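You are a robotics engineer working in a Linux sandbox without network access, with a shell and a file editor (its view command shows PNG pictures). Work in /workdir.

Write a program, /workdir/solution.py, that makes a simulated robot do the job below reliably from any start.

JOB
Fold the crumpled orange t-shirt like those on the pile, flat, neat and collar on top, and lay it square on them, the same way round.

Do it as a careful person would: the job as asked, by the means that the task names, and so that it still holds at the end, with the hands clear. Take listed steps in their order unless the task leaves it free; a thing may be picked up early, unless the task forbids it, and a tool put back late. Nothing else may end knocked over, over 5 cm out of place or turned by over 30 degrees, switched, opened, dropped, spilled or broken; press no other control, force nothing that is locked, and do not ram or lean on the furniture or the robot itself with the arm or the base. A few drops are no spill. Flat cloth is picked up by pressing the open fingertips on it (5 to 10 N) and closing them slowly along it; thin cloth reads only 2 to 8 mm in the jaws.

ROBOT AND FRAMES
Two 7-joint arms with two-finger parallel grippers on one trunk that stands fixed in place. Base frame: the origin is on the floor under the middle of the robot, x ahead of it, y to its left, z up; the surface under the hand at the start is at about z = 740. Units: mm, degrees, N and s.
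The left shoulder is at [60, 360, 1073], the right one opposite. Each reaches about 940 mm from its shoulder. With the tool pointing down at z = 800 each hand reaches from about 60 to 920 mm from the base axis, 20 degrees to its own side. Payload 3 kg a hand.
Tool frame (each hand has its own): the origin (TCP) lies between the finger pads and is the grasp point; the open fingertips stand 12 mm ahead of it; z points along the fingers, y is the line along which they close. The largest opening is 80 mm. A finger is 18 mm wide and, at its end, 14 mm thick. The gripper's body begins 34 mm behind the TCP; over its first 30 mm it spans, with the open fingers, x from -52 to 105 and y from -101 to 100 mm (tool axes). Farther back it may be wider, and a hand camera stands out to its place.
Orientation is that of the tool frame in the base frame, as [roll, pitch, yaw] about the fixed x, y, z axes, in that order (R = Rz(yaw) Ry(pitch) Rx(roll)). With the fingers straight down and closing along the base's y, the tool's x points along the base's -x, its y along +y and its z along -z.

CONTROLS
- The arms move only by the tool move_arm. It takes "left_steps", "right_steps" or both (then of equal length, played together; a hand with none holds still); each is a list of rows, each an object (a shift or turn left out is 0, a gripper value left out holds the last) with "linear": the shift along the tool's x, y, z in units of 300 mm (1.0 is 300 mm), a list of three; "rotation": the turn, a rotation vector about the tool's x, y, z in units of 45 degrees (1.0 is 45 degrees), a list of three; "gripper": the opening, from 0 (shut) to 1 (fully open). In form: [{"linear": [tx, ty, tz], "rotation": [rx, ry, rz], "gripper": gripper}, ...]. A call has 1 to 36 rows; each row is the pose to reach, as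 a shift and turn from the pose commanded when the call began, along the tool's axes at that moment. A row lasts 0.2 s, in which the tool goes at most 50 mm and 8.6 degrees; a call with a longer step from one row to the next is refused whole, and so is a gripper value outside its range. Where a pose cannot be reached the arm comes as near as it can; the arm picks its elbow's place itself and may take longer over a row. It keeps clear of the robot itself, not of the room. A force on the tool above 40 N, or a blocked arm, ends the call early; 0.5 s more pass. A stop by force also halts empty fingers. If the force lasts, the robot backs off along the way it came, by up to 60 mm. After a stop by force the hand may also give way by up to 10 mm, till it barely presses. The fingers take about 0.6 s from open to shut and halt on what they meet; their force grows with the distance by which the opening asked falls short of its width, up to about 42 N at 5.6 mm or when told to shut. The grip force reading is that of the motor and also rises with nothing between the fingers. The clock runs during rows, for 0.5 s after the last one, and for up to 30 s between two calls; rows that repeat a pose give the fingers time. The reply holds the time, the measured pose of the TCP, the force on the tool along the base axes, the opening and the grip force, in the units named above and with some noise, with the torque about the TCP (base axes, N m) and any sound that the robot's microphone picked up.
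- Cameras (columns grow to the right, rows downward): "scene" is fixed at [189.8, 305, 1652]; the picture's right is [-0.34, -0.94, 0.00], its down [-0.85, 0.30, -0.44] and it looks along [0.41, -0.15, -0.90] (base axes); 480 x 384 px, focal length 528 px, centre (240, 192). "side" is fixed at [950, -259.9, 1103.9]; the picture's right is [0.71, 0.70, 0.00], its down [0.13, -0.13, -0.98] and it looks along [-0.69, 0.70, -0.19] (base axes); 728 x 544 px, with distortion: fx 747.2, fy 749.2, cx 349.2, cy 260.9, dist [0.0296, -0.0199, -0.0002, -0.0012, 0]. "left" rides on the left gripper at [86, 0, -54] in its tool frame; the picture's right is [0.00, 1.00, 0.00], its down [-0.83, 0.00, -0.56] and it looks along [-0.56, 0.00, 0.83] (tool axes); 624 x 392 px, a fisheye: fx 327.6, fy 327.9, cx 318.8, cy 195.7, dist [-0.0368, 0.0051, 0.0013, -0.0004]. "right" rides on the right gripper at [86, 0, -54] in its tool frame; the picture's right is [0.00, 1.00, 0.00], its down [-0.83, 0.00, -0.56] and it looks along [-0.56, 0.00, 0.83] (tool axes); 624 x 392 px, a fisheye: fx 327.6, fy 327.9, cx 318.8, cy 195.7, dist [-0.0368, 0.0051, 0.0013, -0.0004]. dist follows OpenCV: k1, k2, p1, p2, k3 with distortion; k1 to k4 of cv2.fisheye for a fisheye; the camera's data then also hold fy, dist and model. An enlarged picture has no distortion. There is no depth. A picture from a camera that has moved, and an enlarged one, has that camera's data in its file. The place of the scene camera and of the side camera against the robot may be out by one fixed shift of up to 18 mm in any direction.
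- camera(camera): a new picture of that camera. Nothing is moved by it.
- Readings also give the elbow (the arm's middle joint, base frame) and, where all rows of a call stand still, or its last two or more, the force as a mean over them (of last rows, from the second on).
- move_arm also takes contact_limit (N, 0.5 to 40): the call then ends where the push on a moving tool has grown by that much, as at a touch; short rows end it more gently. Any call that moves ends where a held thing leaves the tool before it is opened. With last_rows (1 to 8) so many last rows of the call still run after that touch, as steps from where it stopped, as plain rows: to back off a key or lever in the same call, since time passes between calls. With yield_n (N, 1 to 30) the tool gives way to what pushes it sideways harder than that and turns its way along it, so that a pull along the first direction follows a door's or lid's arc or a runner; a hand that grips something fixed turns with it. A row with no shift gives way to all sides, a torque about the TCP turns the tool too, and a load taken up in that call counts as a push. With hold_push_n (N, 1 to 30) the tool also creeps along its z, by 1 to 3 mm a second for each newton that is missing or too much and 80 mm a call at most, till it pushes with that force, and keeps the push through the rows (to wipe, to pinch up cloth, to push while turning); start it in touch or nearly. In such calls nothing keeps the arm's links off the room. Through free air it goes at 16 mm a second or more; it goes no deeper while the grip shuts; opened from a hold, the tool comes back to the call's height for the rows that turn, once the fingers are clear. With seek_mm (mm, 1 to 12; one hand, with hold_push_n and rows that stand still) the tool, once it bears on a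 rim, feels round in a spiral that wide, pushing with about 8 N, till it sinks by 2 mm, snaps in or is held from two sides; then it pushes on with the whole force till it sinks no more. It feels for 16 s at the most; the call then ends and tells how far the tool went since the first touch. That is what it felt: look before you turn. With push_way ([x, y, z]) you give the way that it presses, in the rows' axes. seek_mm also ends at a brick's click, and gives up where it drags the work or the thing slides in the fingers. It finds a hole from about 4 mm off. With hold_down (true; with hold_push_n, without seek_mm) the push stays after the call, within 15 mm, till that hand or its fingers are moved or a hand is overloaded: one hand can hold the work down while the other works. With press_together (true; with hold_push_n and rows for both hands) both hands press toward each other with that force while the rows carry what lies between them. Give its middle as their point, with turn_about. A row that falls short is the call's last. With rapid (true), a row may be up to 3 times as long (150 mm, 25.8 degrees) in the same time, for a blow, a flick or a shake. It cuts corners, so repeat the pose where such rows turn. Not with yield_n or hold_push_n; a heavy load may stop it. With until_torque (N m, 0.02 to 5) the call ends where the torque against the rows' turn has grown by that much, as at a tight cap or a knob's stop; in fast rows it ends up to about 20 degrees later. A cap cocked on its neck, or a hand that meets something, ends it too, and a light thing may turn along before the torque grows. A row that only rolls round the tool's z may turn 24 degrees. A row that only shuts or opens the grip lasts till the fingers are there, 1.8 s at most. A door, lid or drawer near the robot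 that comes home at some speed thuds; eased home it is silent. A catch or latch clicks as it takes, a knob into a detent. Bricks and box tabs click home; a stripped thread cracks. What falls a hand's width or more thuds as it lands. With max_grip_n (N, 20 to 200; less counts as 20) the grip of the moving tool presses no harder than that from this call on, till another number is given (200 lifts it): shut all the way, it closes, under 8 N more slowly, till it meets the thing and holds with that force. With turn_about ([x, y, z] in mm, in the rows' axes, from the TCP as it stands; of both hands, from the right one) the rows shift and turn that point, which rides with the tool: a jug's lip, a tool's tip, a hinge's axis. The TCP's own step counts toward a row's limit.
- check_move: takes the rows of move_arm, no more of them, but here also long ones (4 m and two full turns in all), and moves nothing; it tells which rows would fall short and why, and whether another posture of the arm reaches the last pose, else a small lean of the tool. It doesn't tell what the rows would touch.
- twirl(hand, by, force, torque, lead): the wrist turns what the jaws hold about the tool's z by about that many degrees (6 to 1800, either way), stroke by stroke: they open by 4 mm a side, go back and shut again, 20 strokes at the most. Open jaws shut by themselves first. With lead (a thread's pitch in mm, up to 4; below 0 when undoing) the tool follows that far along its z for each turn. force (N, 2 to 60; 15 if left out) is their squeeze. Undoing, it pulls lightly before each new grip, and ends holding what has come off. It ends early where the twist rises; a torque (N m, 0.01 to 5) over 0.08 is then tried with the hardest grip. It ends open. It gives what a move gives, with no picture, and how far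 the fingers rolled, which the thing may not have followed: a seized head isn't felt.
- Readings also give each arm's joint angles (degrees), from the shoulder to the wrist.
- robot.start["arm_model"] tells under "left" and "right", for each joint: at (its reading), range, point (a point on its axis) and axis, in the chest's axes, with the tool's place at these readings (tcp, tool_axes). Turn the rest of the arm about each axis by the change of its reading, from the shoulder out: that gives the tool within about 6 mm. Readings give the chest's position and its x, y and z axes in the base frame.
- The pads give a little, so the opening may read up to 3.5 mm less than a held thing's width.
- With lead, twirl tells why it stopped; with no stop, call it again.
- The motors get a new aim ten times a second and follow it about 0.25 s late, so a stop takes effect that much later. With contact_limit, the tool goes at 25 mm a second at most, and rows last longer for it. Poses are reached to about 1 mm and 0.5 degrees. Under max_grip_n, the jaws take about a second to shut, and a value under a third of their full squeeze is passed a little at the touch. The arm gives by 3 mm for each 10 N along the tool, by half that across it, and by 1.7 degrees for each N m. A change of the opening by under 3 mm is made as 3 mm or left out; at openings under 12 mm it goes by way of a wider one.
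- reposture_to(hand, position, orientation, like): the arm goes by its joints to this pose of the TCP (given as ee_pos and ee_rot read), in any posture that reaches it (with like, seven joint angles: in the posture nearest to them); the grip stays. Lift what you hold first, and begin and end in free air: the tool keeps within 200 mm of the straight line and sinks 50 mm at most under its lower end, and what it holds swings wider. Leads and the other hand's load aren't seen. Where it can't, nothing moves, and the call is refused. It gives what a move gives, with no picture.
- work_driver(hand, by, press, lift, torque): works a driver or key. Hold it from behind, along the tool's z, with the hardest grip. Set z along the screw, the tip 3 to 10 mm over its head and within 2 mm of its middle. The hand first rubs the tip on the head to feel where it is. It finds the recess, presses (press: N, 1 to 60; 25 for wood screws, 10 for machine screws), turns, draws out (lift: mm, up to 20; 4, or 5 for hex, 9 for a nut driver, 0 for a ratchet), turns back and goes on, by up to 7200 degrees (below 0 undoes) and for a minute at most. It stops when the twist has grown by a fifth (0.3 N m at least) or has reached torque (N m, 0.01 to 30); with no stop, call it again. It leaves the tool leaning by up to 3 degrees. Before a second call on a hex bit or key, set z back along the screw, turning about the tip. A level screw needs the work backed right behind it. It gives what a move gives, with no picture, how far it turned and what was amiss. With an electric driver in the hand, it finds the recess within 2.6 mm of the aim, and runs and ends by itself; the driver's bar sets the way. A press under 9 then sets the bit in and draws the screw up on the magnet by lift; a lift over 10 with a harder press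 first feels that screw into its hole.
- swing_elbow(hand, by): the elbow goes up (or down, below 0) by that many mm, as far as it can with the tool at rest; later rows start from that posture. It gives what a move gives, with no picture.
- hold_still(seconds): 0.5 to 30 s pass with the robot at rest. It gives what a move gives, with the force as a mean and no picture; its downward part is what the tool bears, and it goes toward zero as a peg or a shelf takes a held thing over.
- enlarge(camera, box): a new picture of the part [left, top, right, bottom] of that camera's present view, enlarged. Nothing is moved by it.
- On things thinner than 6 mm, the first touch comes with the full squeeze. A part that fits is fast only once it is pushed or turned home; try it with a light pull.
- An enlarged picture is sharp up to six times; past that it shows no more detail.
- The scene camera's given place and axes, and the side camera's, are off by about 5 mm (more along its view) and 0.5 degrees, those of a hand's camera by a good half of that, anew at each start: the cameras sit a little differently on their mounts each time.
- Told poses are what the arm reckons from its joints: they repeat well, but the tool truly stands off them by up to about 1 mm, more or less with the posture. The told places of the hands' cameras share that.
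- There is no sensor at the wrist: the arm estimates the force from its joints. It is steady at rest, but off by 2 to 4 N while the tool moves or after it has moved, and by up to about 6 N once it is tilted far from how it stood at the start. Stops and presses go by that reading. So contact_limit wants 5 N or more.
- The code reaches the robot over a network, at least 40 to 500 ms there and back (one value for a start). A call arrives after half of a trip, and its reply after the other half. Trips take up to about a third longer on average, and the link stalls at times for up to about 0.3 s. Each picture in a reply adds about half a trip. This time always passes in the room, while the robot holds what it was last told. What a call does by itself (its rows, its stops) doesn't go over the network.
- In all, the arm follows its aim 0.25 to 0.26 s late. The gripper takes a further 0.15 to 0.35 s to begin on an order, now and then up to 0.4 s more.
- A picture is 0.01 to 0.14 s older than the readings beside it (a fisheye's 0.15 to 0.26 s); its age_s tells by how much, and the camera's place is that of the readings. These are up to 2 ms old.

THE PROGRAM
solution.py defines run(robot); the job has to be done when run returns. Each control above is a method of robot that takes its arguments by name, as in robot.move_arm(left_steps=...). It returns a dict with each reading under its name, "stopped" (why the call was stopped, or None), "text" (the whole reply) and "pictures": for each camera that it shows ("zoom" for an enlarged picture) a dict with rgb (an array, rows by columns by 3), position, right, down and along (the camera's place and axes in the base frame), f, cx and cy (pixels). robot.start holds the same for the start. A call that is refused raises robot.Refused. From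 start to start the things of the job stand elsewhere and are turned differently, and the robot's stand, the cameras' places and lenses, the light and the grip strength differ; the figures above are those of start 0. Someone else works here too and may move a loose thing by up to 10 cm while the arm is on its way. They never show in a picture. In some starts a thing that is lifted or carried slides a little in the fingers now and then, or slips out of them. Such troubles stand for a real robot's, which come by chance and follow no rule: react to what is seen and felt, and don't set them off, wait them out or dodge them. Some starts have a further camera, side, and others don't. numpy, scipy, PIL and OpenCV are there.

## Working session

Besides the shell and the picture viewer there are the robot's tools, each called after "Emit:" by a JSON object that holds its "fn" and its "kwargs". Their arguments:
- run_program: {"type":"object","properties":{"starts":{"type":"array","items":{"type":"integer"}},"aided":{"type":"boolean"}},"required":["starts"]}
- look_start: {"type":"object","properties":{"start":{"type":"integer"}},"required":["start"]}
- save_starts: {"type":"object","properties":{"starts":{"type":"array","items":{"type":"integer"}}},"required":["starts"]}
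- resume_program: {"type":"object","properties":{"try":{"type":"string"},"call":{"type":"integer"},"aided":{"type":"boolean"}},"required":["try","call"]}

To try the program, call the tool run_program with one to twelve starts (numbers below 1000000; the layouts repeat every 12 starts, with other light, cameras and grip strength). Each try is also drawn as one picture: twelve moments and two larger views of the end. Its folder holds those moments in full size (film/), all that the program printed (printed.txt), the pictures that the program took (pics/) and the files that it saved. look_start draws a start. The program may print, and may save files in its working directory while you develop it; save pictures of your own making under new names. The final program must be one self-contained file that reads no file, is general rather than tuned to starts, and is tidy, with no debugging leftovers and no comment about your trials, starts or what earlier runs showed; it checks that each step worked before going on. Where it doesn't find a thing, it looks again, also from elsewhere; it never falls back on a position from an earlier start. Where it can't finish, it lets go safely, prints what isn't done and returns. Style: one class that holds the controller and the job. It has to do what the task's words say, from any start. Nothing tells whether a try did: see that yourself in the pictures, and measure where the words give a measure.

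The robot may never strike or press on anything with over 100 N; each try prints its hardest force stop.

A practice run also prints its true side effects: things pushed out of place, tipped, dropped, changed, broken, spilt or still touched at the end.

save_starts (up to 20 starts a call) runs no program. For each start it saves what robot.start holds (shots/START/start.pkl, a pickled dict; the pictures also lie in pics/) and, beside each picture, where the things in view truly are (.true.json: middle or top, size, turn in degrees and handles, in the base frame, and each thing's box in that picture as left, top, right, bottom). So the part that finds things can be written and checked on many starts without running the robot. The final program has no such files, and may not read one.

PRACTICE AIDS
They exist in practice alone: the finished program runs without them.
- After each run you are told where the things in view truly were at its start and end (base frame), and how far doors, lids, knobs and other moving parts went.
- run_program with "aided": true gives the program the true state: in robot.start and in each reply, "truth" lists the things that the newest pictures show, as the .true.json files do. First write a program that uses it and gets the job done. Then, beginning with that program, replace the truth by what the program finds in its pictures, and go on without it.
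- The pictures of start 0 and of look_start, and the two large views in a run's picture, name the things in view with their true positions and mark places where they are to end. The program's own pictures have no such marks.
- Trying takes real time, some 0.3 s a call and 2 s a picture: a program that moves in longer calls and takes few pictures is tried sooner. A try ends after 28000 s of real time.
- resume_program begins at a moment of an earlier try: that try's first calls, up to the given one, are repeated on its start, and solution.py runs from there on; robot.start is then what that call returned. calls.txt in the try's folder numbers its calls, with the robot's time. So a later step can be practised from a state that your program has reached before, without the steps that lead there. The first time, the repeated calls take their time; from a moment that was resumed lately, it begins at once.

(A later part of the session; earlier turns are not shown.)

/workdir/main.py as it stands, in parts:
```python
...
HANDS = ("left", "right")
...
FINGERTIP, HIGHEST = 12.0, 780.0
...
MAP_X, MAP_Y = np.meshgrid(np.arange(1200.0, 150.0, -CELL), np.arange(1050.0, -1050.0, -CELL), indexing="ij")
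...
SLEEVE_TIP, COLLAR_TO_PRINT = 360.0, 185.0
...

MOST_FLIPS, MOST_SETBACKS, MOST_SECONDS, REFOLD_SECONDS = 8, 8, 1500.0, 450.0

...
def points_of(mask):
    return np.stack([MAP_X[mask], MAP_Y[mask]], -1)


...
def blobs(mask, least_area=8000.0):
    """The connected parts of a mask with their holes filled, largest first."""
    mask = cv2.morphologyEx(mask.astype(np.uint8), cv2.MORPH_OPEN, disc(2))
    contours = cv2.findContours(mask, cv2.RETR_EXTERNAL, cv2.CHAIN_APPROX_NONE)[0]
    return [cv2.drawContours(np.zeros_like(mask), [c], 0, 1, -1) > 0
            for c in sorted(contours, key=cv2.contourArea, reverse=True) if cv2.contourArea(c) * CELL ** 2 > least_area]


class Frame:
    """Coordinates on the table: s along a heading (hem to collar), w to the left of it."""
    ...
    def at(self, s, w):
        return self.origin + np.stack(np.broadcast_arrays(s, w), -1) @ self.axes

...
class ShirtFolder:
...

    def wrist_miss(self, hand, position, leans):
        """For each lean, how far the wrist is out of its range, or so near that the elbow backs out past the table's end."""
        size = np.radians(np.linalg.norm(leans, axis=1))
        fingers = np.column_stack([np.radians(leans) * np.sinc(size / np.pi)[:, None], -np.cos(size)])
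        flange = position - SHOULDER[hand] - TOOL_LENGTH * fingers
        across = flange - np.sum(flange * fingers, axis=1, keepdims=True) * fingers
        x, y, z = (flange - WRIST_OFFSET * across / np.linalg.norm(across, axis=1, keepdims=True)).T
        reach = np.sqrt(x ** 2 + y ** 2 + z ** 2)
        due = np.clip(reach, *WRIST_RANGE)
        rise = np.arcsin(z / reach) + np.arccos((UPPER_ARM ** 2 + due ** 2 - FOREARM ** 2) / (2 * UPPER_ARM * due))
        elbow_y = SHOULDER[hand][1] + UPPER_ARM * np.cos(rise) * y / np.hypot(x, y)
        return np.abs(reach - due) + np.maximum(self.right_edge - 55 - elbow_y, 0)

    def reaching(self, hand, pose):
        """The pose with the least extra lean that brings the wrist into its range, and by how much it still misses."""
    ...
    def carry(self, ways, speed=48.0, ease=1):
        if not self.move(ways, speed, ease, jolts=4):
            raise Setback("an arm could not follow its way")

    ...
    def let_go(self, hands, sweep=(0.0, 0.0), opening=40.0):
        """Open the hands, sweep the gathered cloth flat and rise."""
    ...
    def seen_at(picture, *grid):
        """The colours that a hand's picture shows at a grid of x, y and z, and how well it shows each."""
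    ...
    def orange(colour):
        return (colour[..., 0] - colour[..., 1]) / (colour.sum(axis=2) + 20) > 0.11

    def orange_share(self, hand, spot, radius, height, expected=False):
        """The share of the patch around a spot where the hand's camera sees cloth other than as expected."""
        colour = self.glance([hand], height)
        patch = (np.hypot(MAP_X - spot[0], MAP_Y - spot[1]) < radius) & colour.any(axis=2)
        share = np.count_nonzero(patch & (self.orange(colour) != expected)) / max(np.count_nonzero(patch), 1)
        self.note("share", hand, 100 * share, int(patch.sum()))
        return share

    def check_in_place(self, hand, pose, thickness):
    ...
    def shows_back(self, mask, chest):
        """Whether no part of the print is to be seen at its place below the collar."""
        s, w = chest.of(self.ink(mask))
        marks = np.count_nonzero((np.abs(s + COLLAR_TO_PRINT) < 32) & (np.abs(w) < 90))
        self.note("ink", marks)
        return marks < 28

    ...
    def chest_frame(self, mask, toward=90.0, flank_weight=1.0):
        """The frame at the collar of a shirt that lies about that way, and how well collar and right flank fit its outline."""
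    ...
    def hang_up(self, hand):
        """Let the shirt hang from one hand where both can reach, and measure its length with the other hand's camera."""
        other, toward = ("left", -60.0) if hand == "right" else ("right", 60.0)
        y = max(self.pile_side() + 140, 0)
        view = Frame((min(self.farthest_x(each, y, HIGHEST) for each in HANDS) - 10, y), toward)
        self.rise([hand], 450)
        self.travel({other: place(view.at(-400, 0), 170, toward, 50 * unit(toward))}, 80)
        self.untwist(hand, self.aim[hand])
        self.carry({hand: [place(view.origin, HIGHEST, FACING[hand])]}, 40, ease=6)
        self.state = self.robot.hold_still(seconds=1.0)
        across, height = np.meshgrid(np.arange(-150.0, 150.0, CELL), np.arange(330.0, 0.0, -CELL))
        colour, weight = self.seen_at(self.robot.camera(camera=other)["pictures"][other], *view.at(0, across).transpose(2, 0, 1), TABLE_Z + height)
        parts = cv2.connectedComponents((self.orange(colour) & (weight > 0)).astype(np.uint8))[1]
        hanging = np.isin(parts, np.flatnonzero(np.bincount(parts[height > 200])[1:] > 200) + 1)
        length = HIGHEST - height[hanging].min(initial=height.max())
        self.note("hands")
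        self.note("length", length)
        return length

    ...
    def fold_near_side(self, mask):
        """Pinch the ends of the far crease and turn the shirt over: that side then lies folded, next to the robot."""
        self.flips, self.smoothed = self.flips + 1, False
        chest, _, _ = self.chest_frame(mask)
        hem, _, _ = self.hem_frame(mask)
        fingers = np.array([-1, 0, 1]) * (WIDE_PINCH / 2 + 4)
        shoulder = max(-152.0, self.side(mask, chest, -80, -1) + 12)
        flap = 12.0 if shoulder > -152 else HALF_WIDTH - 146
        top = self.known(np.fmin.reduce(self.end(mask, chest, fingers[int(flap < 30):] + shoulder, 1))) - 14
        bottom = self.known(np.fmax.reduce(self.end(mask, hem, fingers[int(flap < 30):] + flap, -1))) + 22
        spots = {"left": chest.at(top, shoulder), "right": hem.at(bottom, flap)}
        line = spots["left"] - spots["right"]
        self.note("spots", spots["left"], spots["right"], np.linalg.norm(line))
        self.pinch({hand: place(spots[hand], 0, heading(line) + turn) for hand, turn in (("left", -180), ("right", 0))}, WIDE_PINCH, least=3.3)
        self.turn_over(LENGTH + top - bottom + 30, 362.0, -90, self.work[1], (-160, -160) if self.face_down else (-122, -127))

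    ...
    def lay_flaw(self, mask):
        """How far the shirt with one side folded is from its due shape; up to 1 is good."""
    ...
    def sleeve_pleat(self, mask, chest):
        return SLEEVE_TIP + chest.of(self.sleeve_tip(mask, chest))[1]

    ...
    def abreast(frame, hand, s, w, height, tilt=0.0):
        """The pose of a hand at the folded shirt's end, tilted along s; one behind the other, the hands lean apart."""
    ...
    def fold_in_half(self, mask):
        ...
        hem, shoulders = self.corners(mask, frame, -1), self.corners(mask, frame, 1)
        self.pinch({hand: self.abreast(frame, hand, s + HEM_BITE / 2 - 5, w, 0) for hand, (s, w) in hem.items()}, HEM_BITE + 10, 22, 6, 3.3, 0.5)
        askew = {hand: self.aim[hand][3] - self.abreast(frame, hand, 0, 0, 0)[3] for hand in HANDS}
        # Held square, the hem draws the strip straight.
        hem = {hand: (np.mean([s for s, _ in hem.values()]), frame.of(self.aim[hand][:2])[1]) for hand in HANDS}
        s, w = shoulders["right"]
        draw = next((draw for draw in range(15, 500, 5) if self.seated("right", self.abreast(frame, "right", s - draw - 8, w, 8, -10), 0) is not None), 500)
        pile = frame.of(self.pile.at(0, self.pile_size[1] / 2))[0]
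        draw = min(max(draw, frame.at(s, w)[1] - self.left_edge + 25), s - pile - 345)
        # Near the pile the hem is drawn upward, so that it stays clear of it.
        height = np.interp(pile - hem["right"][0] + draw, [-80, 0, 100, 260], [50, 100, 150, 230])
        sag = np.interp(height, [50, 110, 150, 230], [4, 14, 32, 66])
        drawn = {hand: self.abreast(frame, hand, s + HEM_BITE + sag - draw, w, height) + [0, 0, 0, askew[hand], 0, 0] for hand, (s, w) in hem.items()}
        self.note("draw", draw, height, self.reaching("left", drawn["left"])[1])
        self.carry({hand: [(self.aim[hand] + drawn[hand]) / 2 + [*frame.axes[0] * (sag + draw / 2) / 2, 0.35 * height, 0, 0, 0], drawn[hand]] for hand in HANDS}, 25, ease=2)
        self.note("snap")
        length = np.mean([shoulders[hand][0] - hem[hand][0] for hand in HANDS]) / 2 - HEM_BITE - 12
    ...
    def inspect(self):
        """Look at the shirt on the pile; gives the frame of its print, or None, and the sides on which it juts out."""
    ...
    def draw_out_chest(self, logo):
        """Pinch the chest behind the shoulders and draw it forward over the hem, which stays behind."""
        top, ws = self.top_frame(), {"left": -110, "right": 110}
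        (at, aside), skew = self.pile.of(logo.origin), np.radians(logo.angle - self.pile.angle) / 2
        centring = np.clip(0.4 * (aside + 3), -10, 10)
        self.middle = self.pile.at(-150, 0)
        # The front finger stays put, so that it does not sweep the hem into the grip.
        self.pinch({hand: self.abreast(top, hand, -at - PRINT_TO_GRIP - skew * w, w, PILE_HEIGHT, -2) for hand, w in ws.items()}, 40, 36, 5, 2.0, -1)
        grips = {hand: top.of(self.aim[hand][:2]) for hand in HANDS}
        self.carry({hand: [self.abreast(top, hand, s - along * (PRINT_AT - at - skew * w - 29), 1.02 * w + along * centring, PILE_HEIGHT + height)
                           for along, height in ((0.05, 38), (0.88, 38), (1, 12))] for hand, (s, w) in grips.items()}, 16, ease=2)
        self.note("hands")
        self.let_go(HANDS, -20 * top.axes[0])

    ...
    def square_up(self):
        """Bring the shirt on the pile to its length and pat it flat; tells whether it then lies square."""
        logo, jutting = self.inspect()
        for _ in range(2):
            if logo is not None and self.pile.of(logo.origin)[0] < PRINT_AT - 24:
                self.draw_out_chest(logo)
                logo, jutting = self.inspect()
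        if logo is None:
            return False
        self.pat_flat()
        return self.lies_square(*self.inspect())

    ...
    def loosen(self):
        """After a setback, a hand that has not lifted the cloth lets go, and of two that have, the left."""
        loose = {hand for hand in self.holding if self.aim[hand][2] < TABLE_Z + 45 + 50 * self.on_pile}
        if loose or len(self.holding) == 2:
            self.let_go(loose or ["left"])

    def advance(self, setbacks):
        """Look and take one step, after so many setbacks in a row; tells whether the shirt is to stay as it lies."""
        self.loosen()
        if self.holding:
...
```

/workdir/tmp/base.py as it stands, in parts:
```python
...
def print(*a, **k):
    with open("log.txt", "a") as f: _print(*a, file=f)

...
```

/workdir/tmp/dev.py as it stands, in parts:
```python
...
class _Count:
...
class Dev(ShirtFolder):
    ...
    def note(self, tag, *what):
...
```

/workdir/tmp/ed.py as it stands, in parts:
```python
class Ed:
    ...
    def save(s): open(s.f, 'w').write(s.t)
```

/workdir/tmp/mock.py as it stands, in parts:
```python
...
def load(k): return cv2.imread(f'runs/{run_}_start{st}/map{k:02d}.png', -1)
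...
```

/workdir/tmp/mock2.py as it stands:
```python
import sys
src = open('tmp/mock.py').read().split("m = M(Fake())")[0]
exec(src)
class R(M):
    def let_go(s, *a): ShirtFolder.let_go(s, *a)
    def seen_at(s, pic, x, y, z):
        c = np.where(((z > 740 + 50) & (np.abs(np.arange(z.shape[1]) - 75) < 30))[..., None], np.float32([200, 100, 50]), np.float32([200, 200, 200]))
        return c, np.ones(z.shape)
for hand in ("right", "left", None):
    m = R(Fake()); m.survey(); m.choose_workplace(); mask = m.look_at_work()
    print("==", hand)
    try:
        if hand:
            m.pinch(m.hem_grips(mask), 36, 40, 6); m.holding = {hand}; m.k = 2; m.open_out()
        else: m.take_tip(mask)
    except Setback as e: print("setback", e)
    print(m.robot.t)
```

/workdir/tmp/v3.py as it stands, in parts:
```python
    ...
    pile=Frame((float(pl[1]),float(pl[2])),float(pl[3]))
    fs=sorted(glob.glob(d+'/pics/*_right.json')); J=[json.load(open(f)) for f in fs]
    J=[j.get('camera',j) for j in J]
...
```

View /workdir/tmp/c.png

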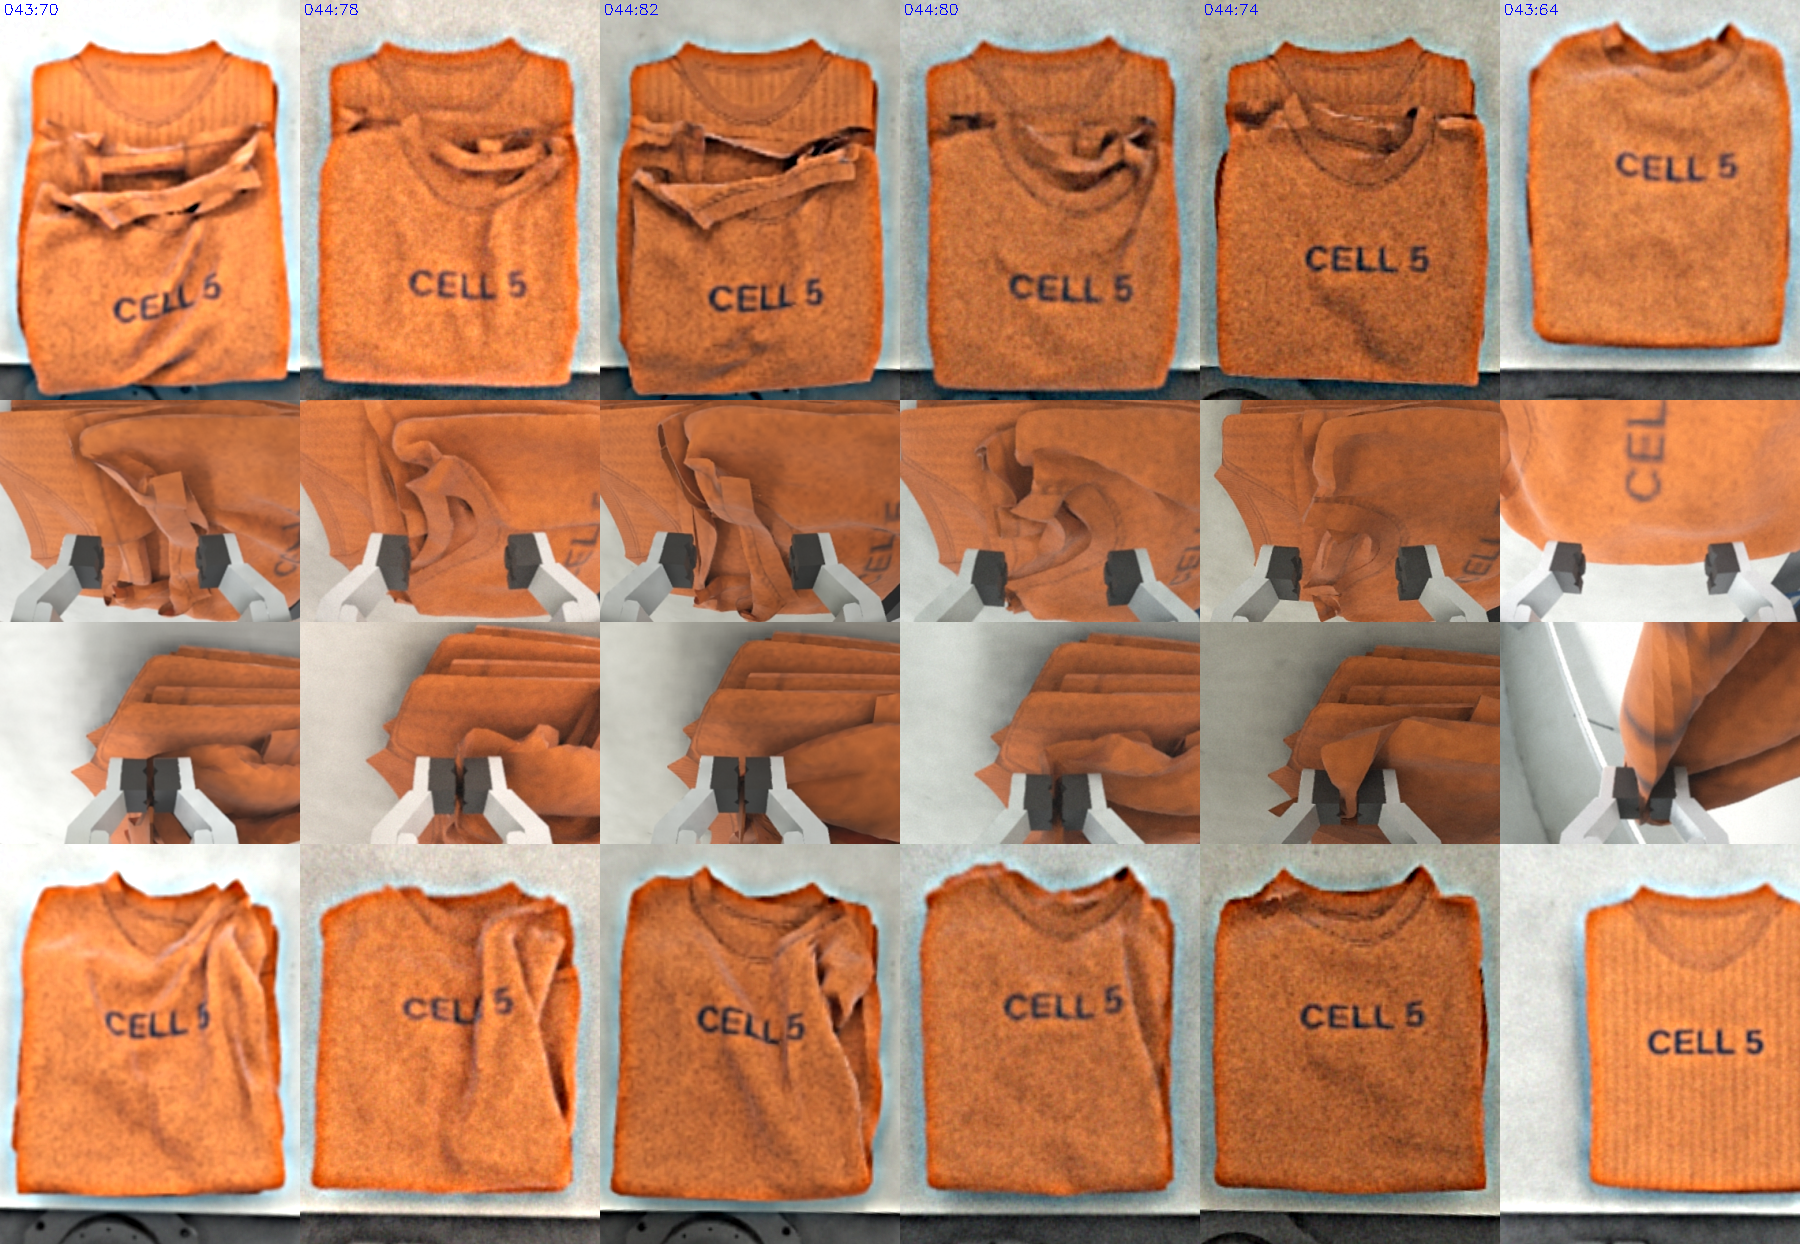

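```bash
cd /workdir && cat tmp/ed.py; cat > tmp/e18.py <<'E'
import sys; sys.path.insert(0,'tmp')
s=open('main.py').read()
def rep(a,b):
    global s
    assert s.count(a)==1,(s.count(a),a); s=s.replace(a,b)
rep("WIDE_PINCH, least=3.3)","WIDE_PINCH, least=3.0)")
rep('''        chest, _, _ = self.chest_frame(mask)
        self.face_down &= self.shows_back(mask, chest)
        if not folded and self.face_down and self.flips:
            if not self.smoothed and 28 < self.sleeve_pleat(mask, chest) < 95:
                return self.smooth_sleeve
            if self.lay_flaw(mask) < leeway:
''','''        chest, _, flank_fit = self.chest_frame(mask)
        self.face_down &= self.shows_back(mask, chest)
        if not folded and self.flips:
            if not self.smoothed and (16 if flank_fit < 0.52 else 28) < self.sleeve_pleat(mask, chest) < 95:
                return self.smooth_sleeve
            if self.face_down and self.lay_flaw(mask) < leeway:
''')
rep("- self.left_edge + 25)","- self.left_edge + 50)")
rep('''        """After a setback, a hand that has not lifted the cloth lets go, and of two that have, the left."""''',
'''        """After a setback, a hand lets go if it has not lifted the cloth or is held back by it, and of two that hold, the left."""''')
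rep('''            self.let_go(loose or ["left"])
''','''            self.let_go(loose or ["left"])
        for hand in list(self.holding):
            if np.linalg.norm(self.state[hand + "_contact_force"]) > 10:
                self.let_go([hand])
''')
rep('{"left": -110, "right": 110}','{"left": -TUG_W, "right": TUG_W}')
rep('40, 36, 5, 2.0, -1)','40, 36, TUG_F, 2.0, -1)')
rep('1.02 * w + along * centring','(1 + TUG_S * along) * w + along * centring')
rep('MOST_FLIPS, MOST_SETBACKS,','TUG_W, TUG_F, TUG_S = 114, 10, 0.04\nMOST_FLIPS, MOST_SETBACKS,')
open('main.py','w').write(s)
E
python tmp/e18.py
for d in 044_start82 044_start78 043_start70; do echo $d; n=$(grep -n -m1 '^inspect' runs/$d/log.txt | cut -d: -f1); head -$n runs/$d/log.txt | grep -E '^(table|work|pile|map|recheck|STEP lay)' | (head -2; tail -7); head -$n runs/$d/log.txt | grep '^  #' | tail -1 | cut -c1-60; done
grep -n -E '^ *(14[1-4])' runs/044_start82/calls.txt | cut -c1-120
python - <<'E'
from main import *
f=ShirtFolder.__new__(ShirtFolder); f.right_edge=-924
fr=Frame((538.4,-277.1),90.6)
for draw in (36,50,61,70,80):
    p=f.abreast(fr,'left',-3+40+4-draw,-103,50); print(draw,p.round(),f.reaching('left',p))
E
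python tmp/tiles.py 3 1.2 044:81:18,19,20
```

```text
class Ed:
    def __init__(s, f='main.py'): s.f = f; s.t = open(f).read()
    def rep(s, a, b):
        assert s.t.count(a) == 1, (s.t.count(a), a)
        s.t = s.t.replace(a, b)
    def between(s, a, b, new):
        assert s.t.count(a) == 1, (s.t.count(a), a)
        i = s.t.index(a); j = s.t.index(b, i)
        s.t = s.t[:i] + new + s.t[j:]
    def save(s): open(s.f, 'w').write(s.t)
044_start82
pile [473. -98.] 0.0 [354. 280.]
table 268.0 918.0 -384.0
  #141 t=264.2 (2281) l[430,380,1292] F[0,1,2] o79.6 j[0,106
044_start78
pile [ 611.6 -489.9] 0.5 [355.9 278.3]
table 414.0 514.0 -778.0
  #214 t=412.9 (3498) l[514,380,1292] F[1,1,0] o79.8 j[5,91,
043_start70
pile [472. -99.] 0.0 [352. 282.]
table 272.0 920.0 -384.0
  #140 t=319.5 (3004) l[429,380,1292] F[0,0,1] o79.9 j[-3,10
141:141 264.2 s move_arm
142:142 264.4 s camera
143:143 264.6 s camera
144:144 268.7 s move_arm
36 [ 641. -271.  802. -179.   -0.    0.] (array([ 641.34199352, -271.02168039,  802.        , -179.4       ,
         14.73698768,  -15.99636502]), np.float64(0.04827077736592855))
50 [ 641. -285.  802. -179.   -0.    0.] (array([ 641.4885985 , -285.02091276,  802.        , -179.4       ,
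         17.91130403,  -19.8682583 ]), np.float64(0.0))
61 [ 642. -296.  802. -179.   -0.    0.] (array([ 641.60378813, -296.02030962,  802.        , -179.4       ,
         20.56513166,  -23.19645145]), np.float64(0.014143858250463381))
70 [ 642. -305.  802. -179.   -0.    0.] (array([ 641.69803418, -305.01981615,  802.        , -179.4       ,
         23.53708653,  -26.90851273]), np.float64(0.0))
80 [ 642. -315.  802. -179.   -0.    0.] (array([ 641.80275203, -315.01926784,  802.        , -179.4       ,
         28.39978165,  -32.94999852]), np.float64(0.0))
```

View /workdir/tmp/c.png

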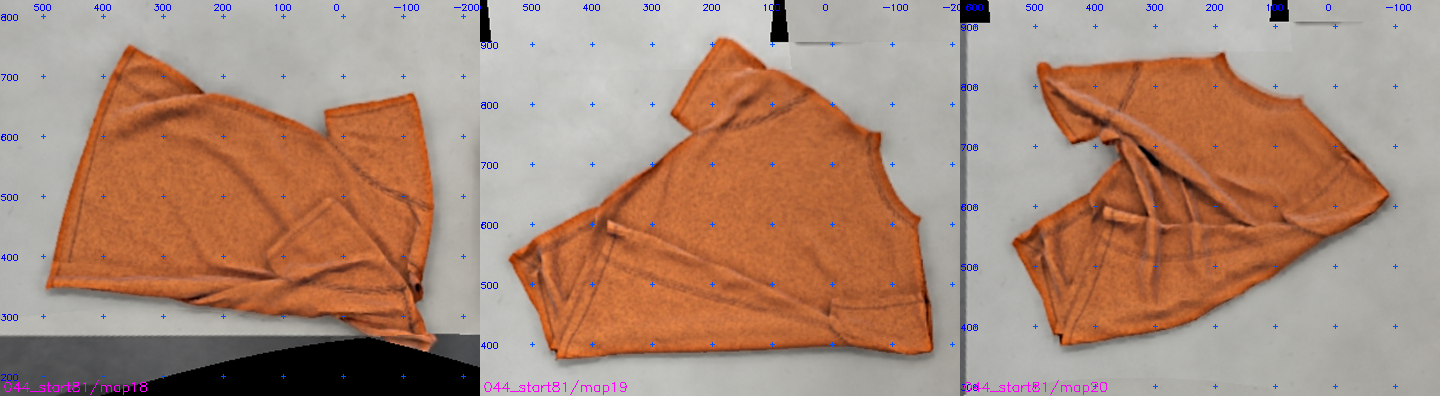

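```bash
cd /workdir && cat > tmp/e19.py <<'E'
import sys; sys.path.insert(0,'tmp')
from ed import Ed
e=Ed()
e.rep('''        chest, _, flank_fit = self.chest_frame(mask)
        self.face_down &=''','''        chest, collar_fit, flank_fit = self.chest_frame(mask)
        if not folded and collar_fit + max(flank_fit, 0.4) < 1:
            return self.take_tip
        self.face_down &=''')
e.save()
E
python tmp/e19.py
for d in 044_start82 044_start78 043_start70; do echo $d; n=$(grep -n -m1 '^inspect' runs/$d/log.txt | cut -d: -f1); head -$n runs/$d/log.txt | grep -E '^(table|work|pile|map|recheck|STEP lay)' | tail -9; done
cat > tmp/res.py <<'E'

STATES = {  # time: pile, work, table
}
def run(robot):
    t = robot.start["time"]
    pile, size, work, table = STATES[min(STATES, key=lambda k: abs(k - t))]
    f = Dev(_Count(robot))
    f.pile, f.pile_size, f.work = Frame(pile[:2], pile[2]), size, np.array(work)
    f.near_edge, f.left_edge, f.right_edge = table
    f.on_pile, f.untouched, f.face_down, f.flips = True, False, True, 1
    f.note("params", TUG_W, TUG_F, TUG_S)
    logo, _ = f.inspect()
    f.draw_out_chest(logo)
    f.inspect()
E
```

```text
044_start82
map 5 after call 74
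map 6 after call 90
work [479.3 131.5]
pile [473.3 -94.8] 0.5 [352.3 276.4]
map 7 after call 97
STEP lay_on_pile 1 True
map 8 after call 100
recheck [ 2.8 -4.2] -0.5 286.0
map 9 after call 143
044_start78
work [ 564. -176.]
pile [ 618.2 -487.8] 0.6 [354.4 278.5]
map 10 after call 163
STEP lay_on_pile 3 True
pile [ 619. -491.] 0.0 [354. 282.]
pile [ 621.6 -149.2] 1.2 [354.1 279.2]
map 11 after call 177
recheck [ -2.7 -11.8] -1.2 286.0
map 12 after call 216
043_start70
map 5 after call 72
map 6 after call 88
work [479.7 131. ]
pile [471.8 -97.6] 1.6 [353.  277.1]
map 7 after call 95
STEP lay_on_pile 1 True
map 8 after call 98
recheck [ 8.6 -3.4] -1.6 278.0
map 9 after call 142
```

```bash
cd /workdir && python - <<'E'
s=open('tmp/res.py').read()
s=s.replace("table\n}","""table
 264.6: ((473.3, -94.8, 0.5), (352, 276), (479.3, 131.5), (268, 918, -384)),
 413.2: ((621.6, -149.2, 1.2), (354, 279), (564., -176.), (414, 514, -778)),
 320.0: ((471.8, -97.6, 1.6), (353, 277), (479.7, 131.), (272, 920, -384)),
}""")
open('tmp/res.py','w').write(s)
E
cat main.py tmp/dev.py tmp/res.py > solution.py; python -c "import solution"
```

```text
(no output)
```

Emit:
{"fn": "resume_program", "kwargs": {"try": "044_start82", "call": 143, "aided": true}}

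```text
start 82: the program ran to its end; ended at 297 s after 21 calls; force stops 0; side effects: none; picture: runs/045_start82/film.png
truly, at the start (base frame, mm): orange t-shirt middle [478.0, 388.0, 768.0], its own corners (two of the hem, then the upper outer ends) [[401.0, 171.0, 745.0], [300.0, 601.0, 742.0], [587.0, 422.0, 745.0], [563.0, 350.0, 741.0]], the middle of its top edge [539.0, 414.0, 779.0], 26% lying open; folded orange t-shirt middle [480.0, -94.0, 769.0], turned -89.0 degrees; folded orange t-shirt middle [486.0, -102.0, 749.0], turned -91.0 degrees
truly, at the end (base frame, mm): orange t-shirt middle [456.0, -88.0, 792.0], its own corners (two of the hem, then the upper outer ends) [[572.0, -19.0, 785.0], [554.0, -148.0, 789.0], [498.0, -61.0, 805.0], [470.0, -75.0, 784.0]], the middle of its top edge [646.0, -97.0, 781.0], 30% lying open
```

```bash
ls /workdir/runs | tail -3
```

```text
044_start82
044_start83
045_start82
```

```bash
cd /workdir && sed 's/ j\[[^]]*\]//g' runs/045_start82/log.txt | cut -c1-260; cat > tmp/v4.py <<'E'
import cv2, numpy as np, sys, glob, json
sys.path.insert(0,'.')
from main import *
T=[]
for a in sys.argv[2:]:
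    d='runs/'+a.replace(':','_start')
    fs=sorted(glob.glob(d+'/pics/*_right.json')); J=[json.load(open(f)) for f in fs]
    J=[j.get('camera',j) for j in J]
    i=[i for i,j in enumerate(J) if j['position'][2]>1300][-1]
    pic=dict(J[i],rgb=cv2.imread(fs[i][:-4]+'png'))
    col=ShirtFolder.seen_at(pic,MAP_X,MAP_Y,800.)[0][...,::-1]
    m=min(blobs(ShirtFolder.orange(col)),key=lambda m:np.linalg.norm(points_of(m).mean(0)-pic['position'][:2]))
    pile=Frame(points_of(m).mean(0),0)
    s,w=np.meshgrid(np.arange(225,-205,-1.),np.arange(170,-170,-1.),indexing='ij')
    im=ShirtFolder.seen_at(pic,*pile.at(s,w).transpose(2,0,1),800.)[0]
    c=np.clip(im+0.8*(im-cv2.GaussianBlur(im,(0,0),9)),0,255).astype(np.uint8); cv2.putText(c,a,(3,14),0,.5,(255,0,0),1); T.append(c)
C=int(sys.argv[1]); T+=[0*T[0]]*(-len(T)%C)
cv2.imwrite('tmp/c.png',np.vstack([np.hstack(T[i:i+C]) for i in range(0,len(T),C)]))
E
python tmp/v4.py 2 044:82 045:82
```

```text
params 114 10 0.0
  #1 t=265.7 (1413) l[430,380,1291] F[0,1,1] o79.6 r[444,-94,1292] F[-3,0,-1] o79.6
map 1 after call 3 829.0 own [[544, -26, 821], [512, -164, 804], [386, -66, 798], [366, -90, 784]] neck [463.0, -112.0, 795.0] cor [[549, -222, 791], [561, 39, 797], [240, 40, 750], [268, -242, 750]] {}
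truth [379.0, -96.0, 787.0]
inspect [-118.   -14.3] 4.0 [176.1 226.5 149.6 148.3] front [146. 152. 168. 161. 171. 156. 152.] back [-225. -222. -211.] left [147. 147. 134.] right [-146. -144. -141.]
  #4 t=270.1 (1418) l[479,14,889] F[0,1,1] o39.6 r[487,-213,887] F[0,2,1] o39.6
share left 5.9 1963
share right 15.1 1963
  #7 t=271.9 (1425) l[478,17,827] F[0,0,2] o39.6 r[488,-212,826] F[-1,0,0] o39.6
  #8 t=275.4 (1453) l[478,16,801] F[0,1,5] o39.6 r[489,-211,802] F[-1,0,3] o39.6
  #9 t=276.7 (1463) l[478,16,800] F[0,0,6] o39.6 r[489,-211,803] F[-1,0,2] o39.6
  #10 t=277.6 (1470) l[479,16,799] F[0,0,11] o39.6 r[489,-211,802] F[-1,0,4] o39.8
dip left 48.3
dip right 50.9
  #11 t=280.4 (1495) l[493,15,799] F[-3,0,9] o4.6 r[504,-211,801] F[-4,0,4] o2.3
  #12 t=281.2 (1503) l[494,15,799] F[-3,0,9] o4.6 r[504,-211,801] F[-4,0,4] o2.3
  #13 t=284.3 (1530) l[612,27,802] F[1,-1,2] o3.5 r[615,-210,804] F[-1,1,3] o2.3
  #16 t=290.4 (1568) l[612,27,802] F[2,-1,1] o40.5 r[615,-210,802] F[0,1,1] o40.2
  #17 t=292.1 (1576) l[639,27,882] F[1,0,1] o40.5 r[640,-210,882] F[1,2,-2] o40.2
  #18 t=293.3 (1577) l[638,27,980] F[1,1,1] o40.5 r[641,-210,979] F[0,0,-1] o40.2
  #19 t=296.8 (1578) l[428,379,1291] F[2,1,0] o80.0 r[444,-94,1292] F[0,1,-2] o80.0
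map 2 after call 21 824.0 own [[572, -19, 785], [554, -148, 789], [498, -61, 805], [470, -75, 784]] neck [646.0, -97.0, 781.0] cor [[640, -226, 775], [650, 28, 793], [302, 62, 788], [316, -228, 804]] {True: ([483.0, -94.0], -89.0), False: ([488.0, -102.0], -92
truth [456.0, -88.0, 792.0]
inspect [21.9 -7.6] -2.0 [197.2 179.4 156.3 144.7] front [176. 184. 188. 173. 193. 180. 172.] back [-179. -180. -173.] left [155. 147. 144.] right [-140. -144. -141.]
```

View /workdir/tmp/c.png

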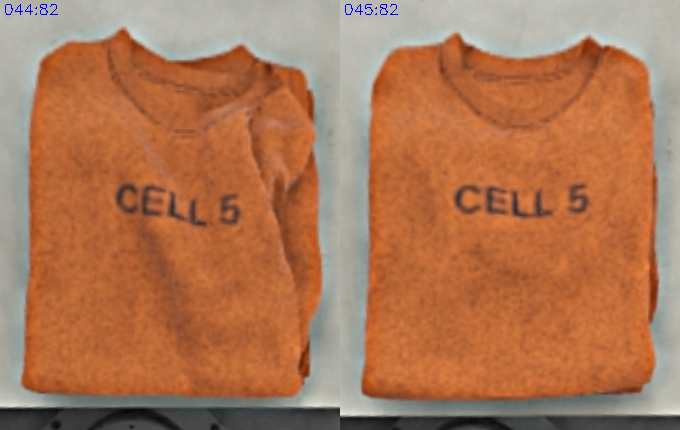

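```bash
cd /workdir && (cat main.py tmp/dev.py tmp/res.py; echo "TUG_F = 17") > solution.py; grep -n 'self.note' main.py | wc -l; cat > tmp/tidy.py <<'E'
import ast, re, sys
src = open('main.py').read()
lines = src.split('\n')
drop = set()
def is_note(n):
    return isinstance(n, ast.Expr) and isinstance(n.value, ast.Call) and getattr(n.value.func, 'attr', '') == 'note'
for n in ast.walk(ast.parse(src)):
    if is_note(n) or (isinstance(n, ast.For) and all(is_note(b) for b in n.body)):
        drop |= set(range(n.lineno - 1, n.end_lineno))
    if isinstance(n, ast.FunctionDef) and n.name == 'note':
        drop |= set(range(n.lineno - 1, n.end_lineno + 1))
s = '\n'.join(l for i, l in enumerate(lines) if i not in drop)
def rep(a, b):
    global s
    assert s.count(a) == 1, (s.count(a), a); s = s.replace(a, b)
rep(' as no:', ':')
rep('share = np.count_nonzero(patch &', 'return np.count_nonzero(patch &'); rep('        return share\n', '')
rep('''marks = np.count_nonzero((np.abs(s + COLLAR_TO_PRINT) < 32) & (np.abs(w) < 90))
        return marks < 28''', 'return np.count_nonzero((np.abs(s + COLLAR_TO_PRINT) < 32) & (np.abs(w) < 90)) < 28')
rep('''length = HIGHEST - height[hanging].min(initial=height.max())
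        return length''', 'return HIGHEST - height[hanging].min(initial=height.max())')
assert 'note' not in s
open(sys.argv[1], 'w').write(s)
E
python tmp/tidy.py tmp/tidy_out.py && python -m pyflakes tmp/tidy_out.py; wc tmp/tidy_out.py; head -30 tmp/mock.py
```

```text
49
 1199  8329 68814 tmp/tidy_out.py
# dry run of main.py on recorded maps: python tmp/mock.py RUN start [v]
import sys, pickle, cv2, numpy as np
sys.path.insert(0, '.')
import main; from main import *
run_, st = sys.argv[1], int(sys.argv[2]); V = len(sys.argv) > 3
np.set_printoptions(precision=1, suppress=True, legacy="1.25", linewidth=200)
class Fake:
    class Refused(Exception): pass
    def __init__(s):
        s.start = pickle.load(open(f'shots/{st}/start.pkl', 'rb')); s.s = dict(s.start); s.s['text'] = ''; s.s['stopped'] = None; s.t = 0; s.s['right_elbow'] = [60, -360, 1400]
    def move_arm(s, contact_limit=None, **kw):
        s.s = dict(s.s); n = 0
        for h in HANDS:
            rows = kw.get(h + '_steps')
            if not rows: continue
            n = len(rows); assert n <= 36
            R = Rotation.from_euler('xyz', s.s[h + '_ee_rot'], degrees=True); p = np.array(s.s[h + '_ee_pos']); lp, lR = p, R
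            for r in rows:
                q = p + R.apply(np.array(r['linear']) * 300); Q = R * Rotation.from_rotvec(np.array(r['rotation']) * 45, degrees=True)
                assert np.linalg.norm(q - lp) <= 50 and np.degrees((lR.inv() * Q).magnitude()) <= 8.6
                low = (q + Q.apply([(105, 0, -34), (-52, 0, -34), (25, 100, -34), (25, -100, -34), (-25, 100, -34), (-25, -100, -34)]))[:, 2].min() - 740
                if low < 4: print('   LOW', h, q, round(low))
                lp, lR = q, Q
            s.s[h + '_ee_pos'] = q.tolist(); s.s[h + '_ee_rot'] = Q.as_euler('xyz', degrees=True).tolist()
            if 'gripper' in r: s.s[h + '_opening'] = max(r['gripper'] * 80, 6)
        s.t += n * .2 + .8; s.s['time'] = s.t
        return s.s
    def reposture_to(s, **kw): return s.s
    def hold_still(s, **kw): return s.s
    def camera(s, camera): return {'pictures': {camera: None}}
python3.13: No module named pyflakes
```

Emit:
{"fn": "resume_program", "kwargs": {"try": "044_start82", "call": 143, "aided": true}}

```text
start 82: the program ran to its end; ended at 293 s after 21 calls; force stops 0; side effects: none; picture: runs/046_start82/film.png
truly, at the start (base frame, mm): orange t-shirt middle [478.0, 388.0, 768.0], its own corners (two of the hem, then the upper outer ends) [[401.0, 171.0, 745.0], [300.0, 601.0, 742.0], [587.0, 422.0, 745.0], [563.0, 350.0, 741.0]], the middle of its top edge [539.0, 414.0, 779.0], 26% lying open; folded orange t-shirt middle [480.0, -94.0, 769.0], turned -89.0 degrees; folded orange t-shirt middle [486.0, -102.0, 749.0], turned -91.0 degrees
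truly, at the end (base frame, mm): orange t-shirt middle [456.0, -89.0, 792.0], its own corners (two of the hem, then the upper outer ends) [[573.0, -22.0, 785.0], [551.0, -149.0, 795.0], [501.0, -61.0, 803.0], [471.0, -75.0, 784.0]], the middle of its top edge [647.0, -99.0, 781.0], 31% lying open
```

```bash
cd /workdir; sed 's/ j\[[^]]*\]//g' runs/046_start82/log.txt | cut -c1-260 | tail -17; python tmp/v4.py 3 044:82 045:82 046:82
```

```text
share right 15.2 1964
  #7 t=271.9 (15) l[479,16,826] F[1,0,2] o39.6 r[488,-212,826] F[-2,1,0] o39.6
  #8 t=275.2 (41) l[479,16,801] F[1,1,4] o39.6 r[488,-212,802] F[-1,0,3] o39.6
  #9 t=276.6 (52) l[479,16,800] F[0,0,6] o39.6 r[488,-212,803] F[-1,0,2] o39.6
  #10 t=277.5 (58) l[480,16,798] F[0,0,14] o39.8 r[489,-212,800] F[-3,0,10] o39.8
dip left 47.6
dip right 49.4
  #11 t=280.3 (84) l[494,15,798] F[-5,0,13] o8.5 r[503,-211,800] F[-5,0,8] o7.8
  #12 t=281.1 (91) l[494,15,798] F[-5,0,13] o8.5 r[503,-211,800] F[-5,0,7] o7.8
  #13 t=284.2 (122) l[613,28,802] F[1,-1,3] o3.5 r[615,-211,803] F[-1,0,2] o2.3
  #16 t=285.9 (142) l[613,28,802] F[2,0,1] o40.5 r[615,-211,803] F[0,0,1] o40.5
  #17 t=287.6 (152) l[638,28,881] F[1,0,0] o40.5 r[640,-211,882] F[0,1,-2] o40.5
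  #18 t=288.8 (154) l[639,28,979] F[2,0,1] o40.5 r[641,-211,979] F[0,-1,-1] o40.5
  #19 t=292.2 (157) l[428,380,1291] F[0,0,1] o80.0 r[444,-95,1292] F[1,1,-1] o80.0
map 2 after call 21 821.0 own [[573, -22, 785], [551, -149, 795], [501, -61, 803], [471, -75, 784]] neck [647.0, -99.0, 781.0] cor [[641, -223, 785], [639, 40, 794], [300, 61, 788], [320, -227, 794]] {True: ([482.0, -94.0], -89.0), False: ([488.0, -102.0], -92
truth [456.0, -89.0, 792.0]
inspect [20.2 -7. ] -0.5 [195.3 181.2 154.3 145.5] front [174. 186. 186. 173. 191. 180. 174.] back [-179. -180. -175.] left [155. 147. 144.] right [-138. -144. -141.]
```

View /workdir/tmp/c.png

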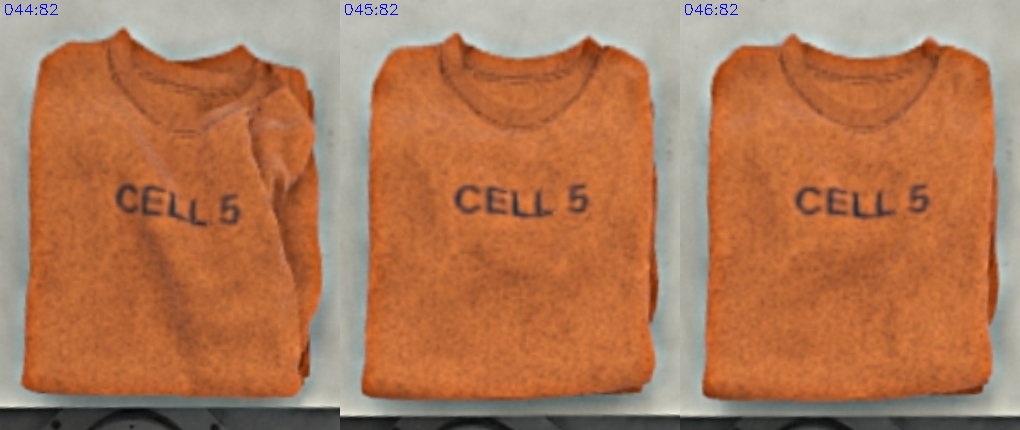

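```bash
cd /workdir && cat > tmp/e20.py <<'E'
import sys; sys.path.insert(0,'tmp')
from ed import Ed
e=Ed()
e.rep('{"left": -TUG_W, "right": TUG_W}','{"left": -114, "right": 114}')
e.rep('40, 36, TUG_F, 2.0, -1)','40, 36, 11, 1.8, -1)')
e.rep('(1 + TUG_S * along) * w + along * centring','w + along * (0.04 * w + centring)')
e.rep('TUG_W, TUG_F, TUG_S = 114, 10, 0.04\n','')
e.rep('8, 8, 1500.0, 450.0','8, 8, 1300.0, 450.0')
e.rep('''        self.carry(ways, 28, ease=2)
        self.note("snap")
        self.let_go(HANDS, 45 * crease.axes[1])
''','''        try:
            self.carry(ways, 28, ease=2)
        finally:
            self.let_go(HANDS, 45 * crease.axes[1])
''')
e.rep('(self.empty_hands,), (self.return_pile, self.last_look))','(self.empty_hands,), (self.loosen, self.return_pile, self.last_look))')
e.save()
E
python tmp/e20.py && cp main.py tmp/main_v14.py && python tmp/tidy.py solution.py && cp solution.py tmp/tidy_v14.py && python - <<'E'
import ast,builtins,symtable
src=open('solution.py').read(); t=ast.parse(src)
import solution
# undefined names, unused locals, unused constants and methods
names={n.id for n in ast.walk(t) if isinstance(n,ast.Name) and isinstance(n.ctx,ast.Load)}
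attrs={n.attr for n in ast.walk(t) if isinstance(n,ast.Attribute) and isinstance(n.ctx,ast.Load)}
print('unused globals',[g for g in vars(solution) if not g.startswith('__') and g not in names])
print('unused methods',[g for g in vars(solution.ShirtFolder) if not g.startswith('__') and g not in attrs])
def walk(tb):
    for s in tb.get_symbols():
        if s.is_global() and s.is_referenced() and not hasattr(solution,s.get_name()) and not hasattr(builtins,s.get_name()): print('undefined',tb.get_name(),s.get_name())
    for c in tb.get_children(): walk(c)
walk(symtable.symtable(src,'s','exec'))
for f in ast.walk(t):
    if isinstance(f,ast.FunctionDef):
        st={n.id for n in ast.walk(f) if isinstance(n,ast.Name) and isinstance(n.ctx,ast.Store)}|{a.arg for a in f.args.args}
        ld={n.id for n in ast.walk(f) if isinstance(n,ast.Name) and isinstance(n.ctx,ast.Load)}
        if st-ld-{'_'}: print('unused in',f.name,st-ld-{'_'})
E
(timeout 250 python tmp/mock.py 020 6 | grep -E 'STEP|SETB|LOW|time|Error'); (timeout 250 python tmp/mock2.py 020 6 | tail -4)
```

```text
unused globals ['run']
unused methods []
unused in chest_frame {'self'}
unused in square_up {'jutting'}
STEP shake_out 0 False
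STEP fold_near_side 0 False
STEP fold_far_side 1 True
STEP fold_in_half 1 True
STEP lay_on_pile 1 True
work [ 568. -172.] time 344.1999999999999
== None
length 728.0
setback the collar does not show
70.19999999999999
```

```bash
cd /workdir && python - <<'E'
s=open('main.py').read()
assert s.count('logo, jutting = self.inspect()')==2
open('main.py','w').write(s.replace('logo, jutting = self.inspect()','logo, _ = self.inspect()'))
s=open('tmp/tidy.py').read()
s=s.replace("assert 'note' not in s","rep('    def chest_frame(self, mask,', '    @staticmethod\\n    def chest_frame(mask,')\nassert 'note' not in s")
open('tmp/tidy.py','w').write(s)
E
cp main.py tmp/main_v14.py && python tmp/tidy.py solution.py && cp solution.py tmp/tidy_v14.py && mkdir -p tmp/t && cp solution.py tmp/t/main.py && sed "s#sys.path.insert(0, '.')#sys.path.insert(0, 'tmp/t')#" tmp/mock.py > tmp/mock_t.py && timeout 250 python tmp/mock_t.py 020 6 | tail -5; grep -n -A14 'def gather' solution.py | head -12; grep -n '#' solution.py | cut -c1-170
```

```text
372:    def gather(self, hands, wide, narrow, sweep):
373-        """Close the fingers while the hands go into the shirt, by the share `sweep` of a finger's way."""
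374-        openings = np.linspace(wide, max(narrow, 8), int((wide - narrow) / 5 + 1.5))
375-        rows = {hand: [(self.skimming(hand, opening) if sweep > 0 else self.aim[hand]) + [*sweep * (wide - opening) / 2 * self.closing(hand), 0, 0, 0, 0]
376-                       for opening in openings] for hand in hands}
377-        self.play(rows, [*openings[1:], narrow], jolts=1)
378-
379-    def shove(self, hand, way):
380-        """With the inner finger raised, push the edge of the cloth that far in, for a deeper bite."""
381-        closing, start = self.closing(hand), self.aim[hand]
382-        rocked, farther = np.array([0, 0, 7.2, 0, *7 * closing]), np.array([*way * closing, 0, 0, 0, 0])
383-        self.carry({hand: [start + rocked / 2, start + rocked, start + rocked + farther, start + rocked / 2 + farther, start + farther]}, 6)
10:# The robot (mm, degrees).
20:# The map of the table.
24:# The shirt.
30:# The folds.
37:# The pile, measured from its middle toward the collar.
145:    # ---------------------------------------------------------------- motion
188:        # Past these leans the camera or the gripper's body meets the table.
361:        # The cloth under the inner finger gives as the fingers close.
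416:            # The sweep ends where the hand would have to lean its body into the cloth.
423:    # ---------------------------------------------------------------- seeing
437:        # The open fingers hide the sides of the picture's lower part.
468:        # A tall heap shows another outline from close by.
556:            # The roots favour marks that are spread over the whole band, as a wrinkle's shadow is not.
668:    # ---------------------------------------------------------------- the job
784:        # The farther the shirt is dragged, the flatter it lies.
786:        # The sleeve lands trailing toward the hem. The hem's corner lands before the rest of the lower edge, or it is turned under.
847:        # The crease is aimed wide by what its rounding takes up.
854:        # The sleeve stays flat only if the fingers close across its upper seam.
861:            # A grip that is askew to the crease is mirrored by the fold, short of winding the cloth round the fingers.
906:        # Held square, the hem draws the strip straight.
912:        # Near the pile the hem is drawn upward, so that it stays clear of it.
938:        # On the way back the lean keeps the gripper's body off the shirt that has been laid on top.
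982:        # The far shoulder is thin and may lie back under the hem: the left hand aims at its rolled corner and bites deeper.
1048:        # A twisted upper arm and tilted hands keep the right elbow from backing out to the side.
1078:        # The front finger stays put, so that it does not sweep the hem into the grip.
Traceback (most recent call last):
  File "/workdir/tmp/mock_t.py", line 58, in <module>
    m = M(Fake()); m.run(); print('work', m.work, 'time', m.robot.t)
                   ~~~~~^^
  File "/workdir/tmp/t/main.py", line 1195, in run
    step()
    ~~~~^^
  File "/workdir/tmp/t/main.py", line 1173, in fold
    if self.advance(setbacks):
       ~~~~~~~~~~~~^^^^^^^^^^
  File "/workdir/tmp/t/main.py", line 1166, in advance
    step(mask)
    ~~~~^^^^^^
  File "/workdir/tmp/t/main.py", line 924, in fold_in_half
    shoulders = self.corners(self.shirt_in(self.glance(HANDS, 6.0) * window[..., None]), frame, 1)
                                           ~~~~~~~~~~~^^^^^^^^^^^^
  File "/workdir/tmp/mock_t.py", line 50, in glance
    m = np.roll(load(5)[..., 3] == 255, s.draw // 2, axis=1)
                                        ^^^^^^
AttributeError: 'M' object has no attribute 'draw'
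```

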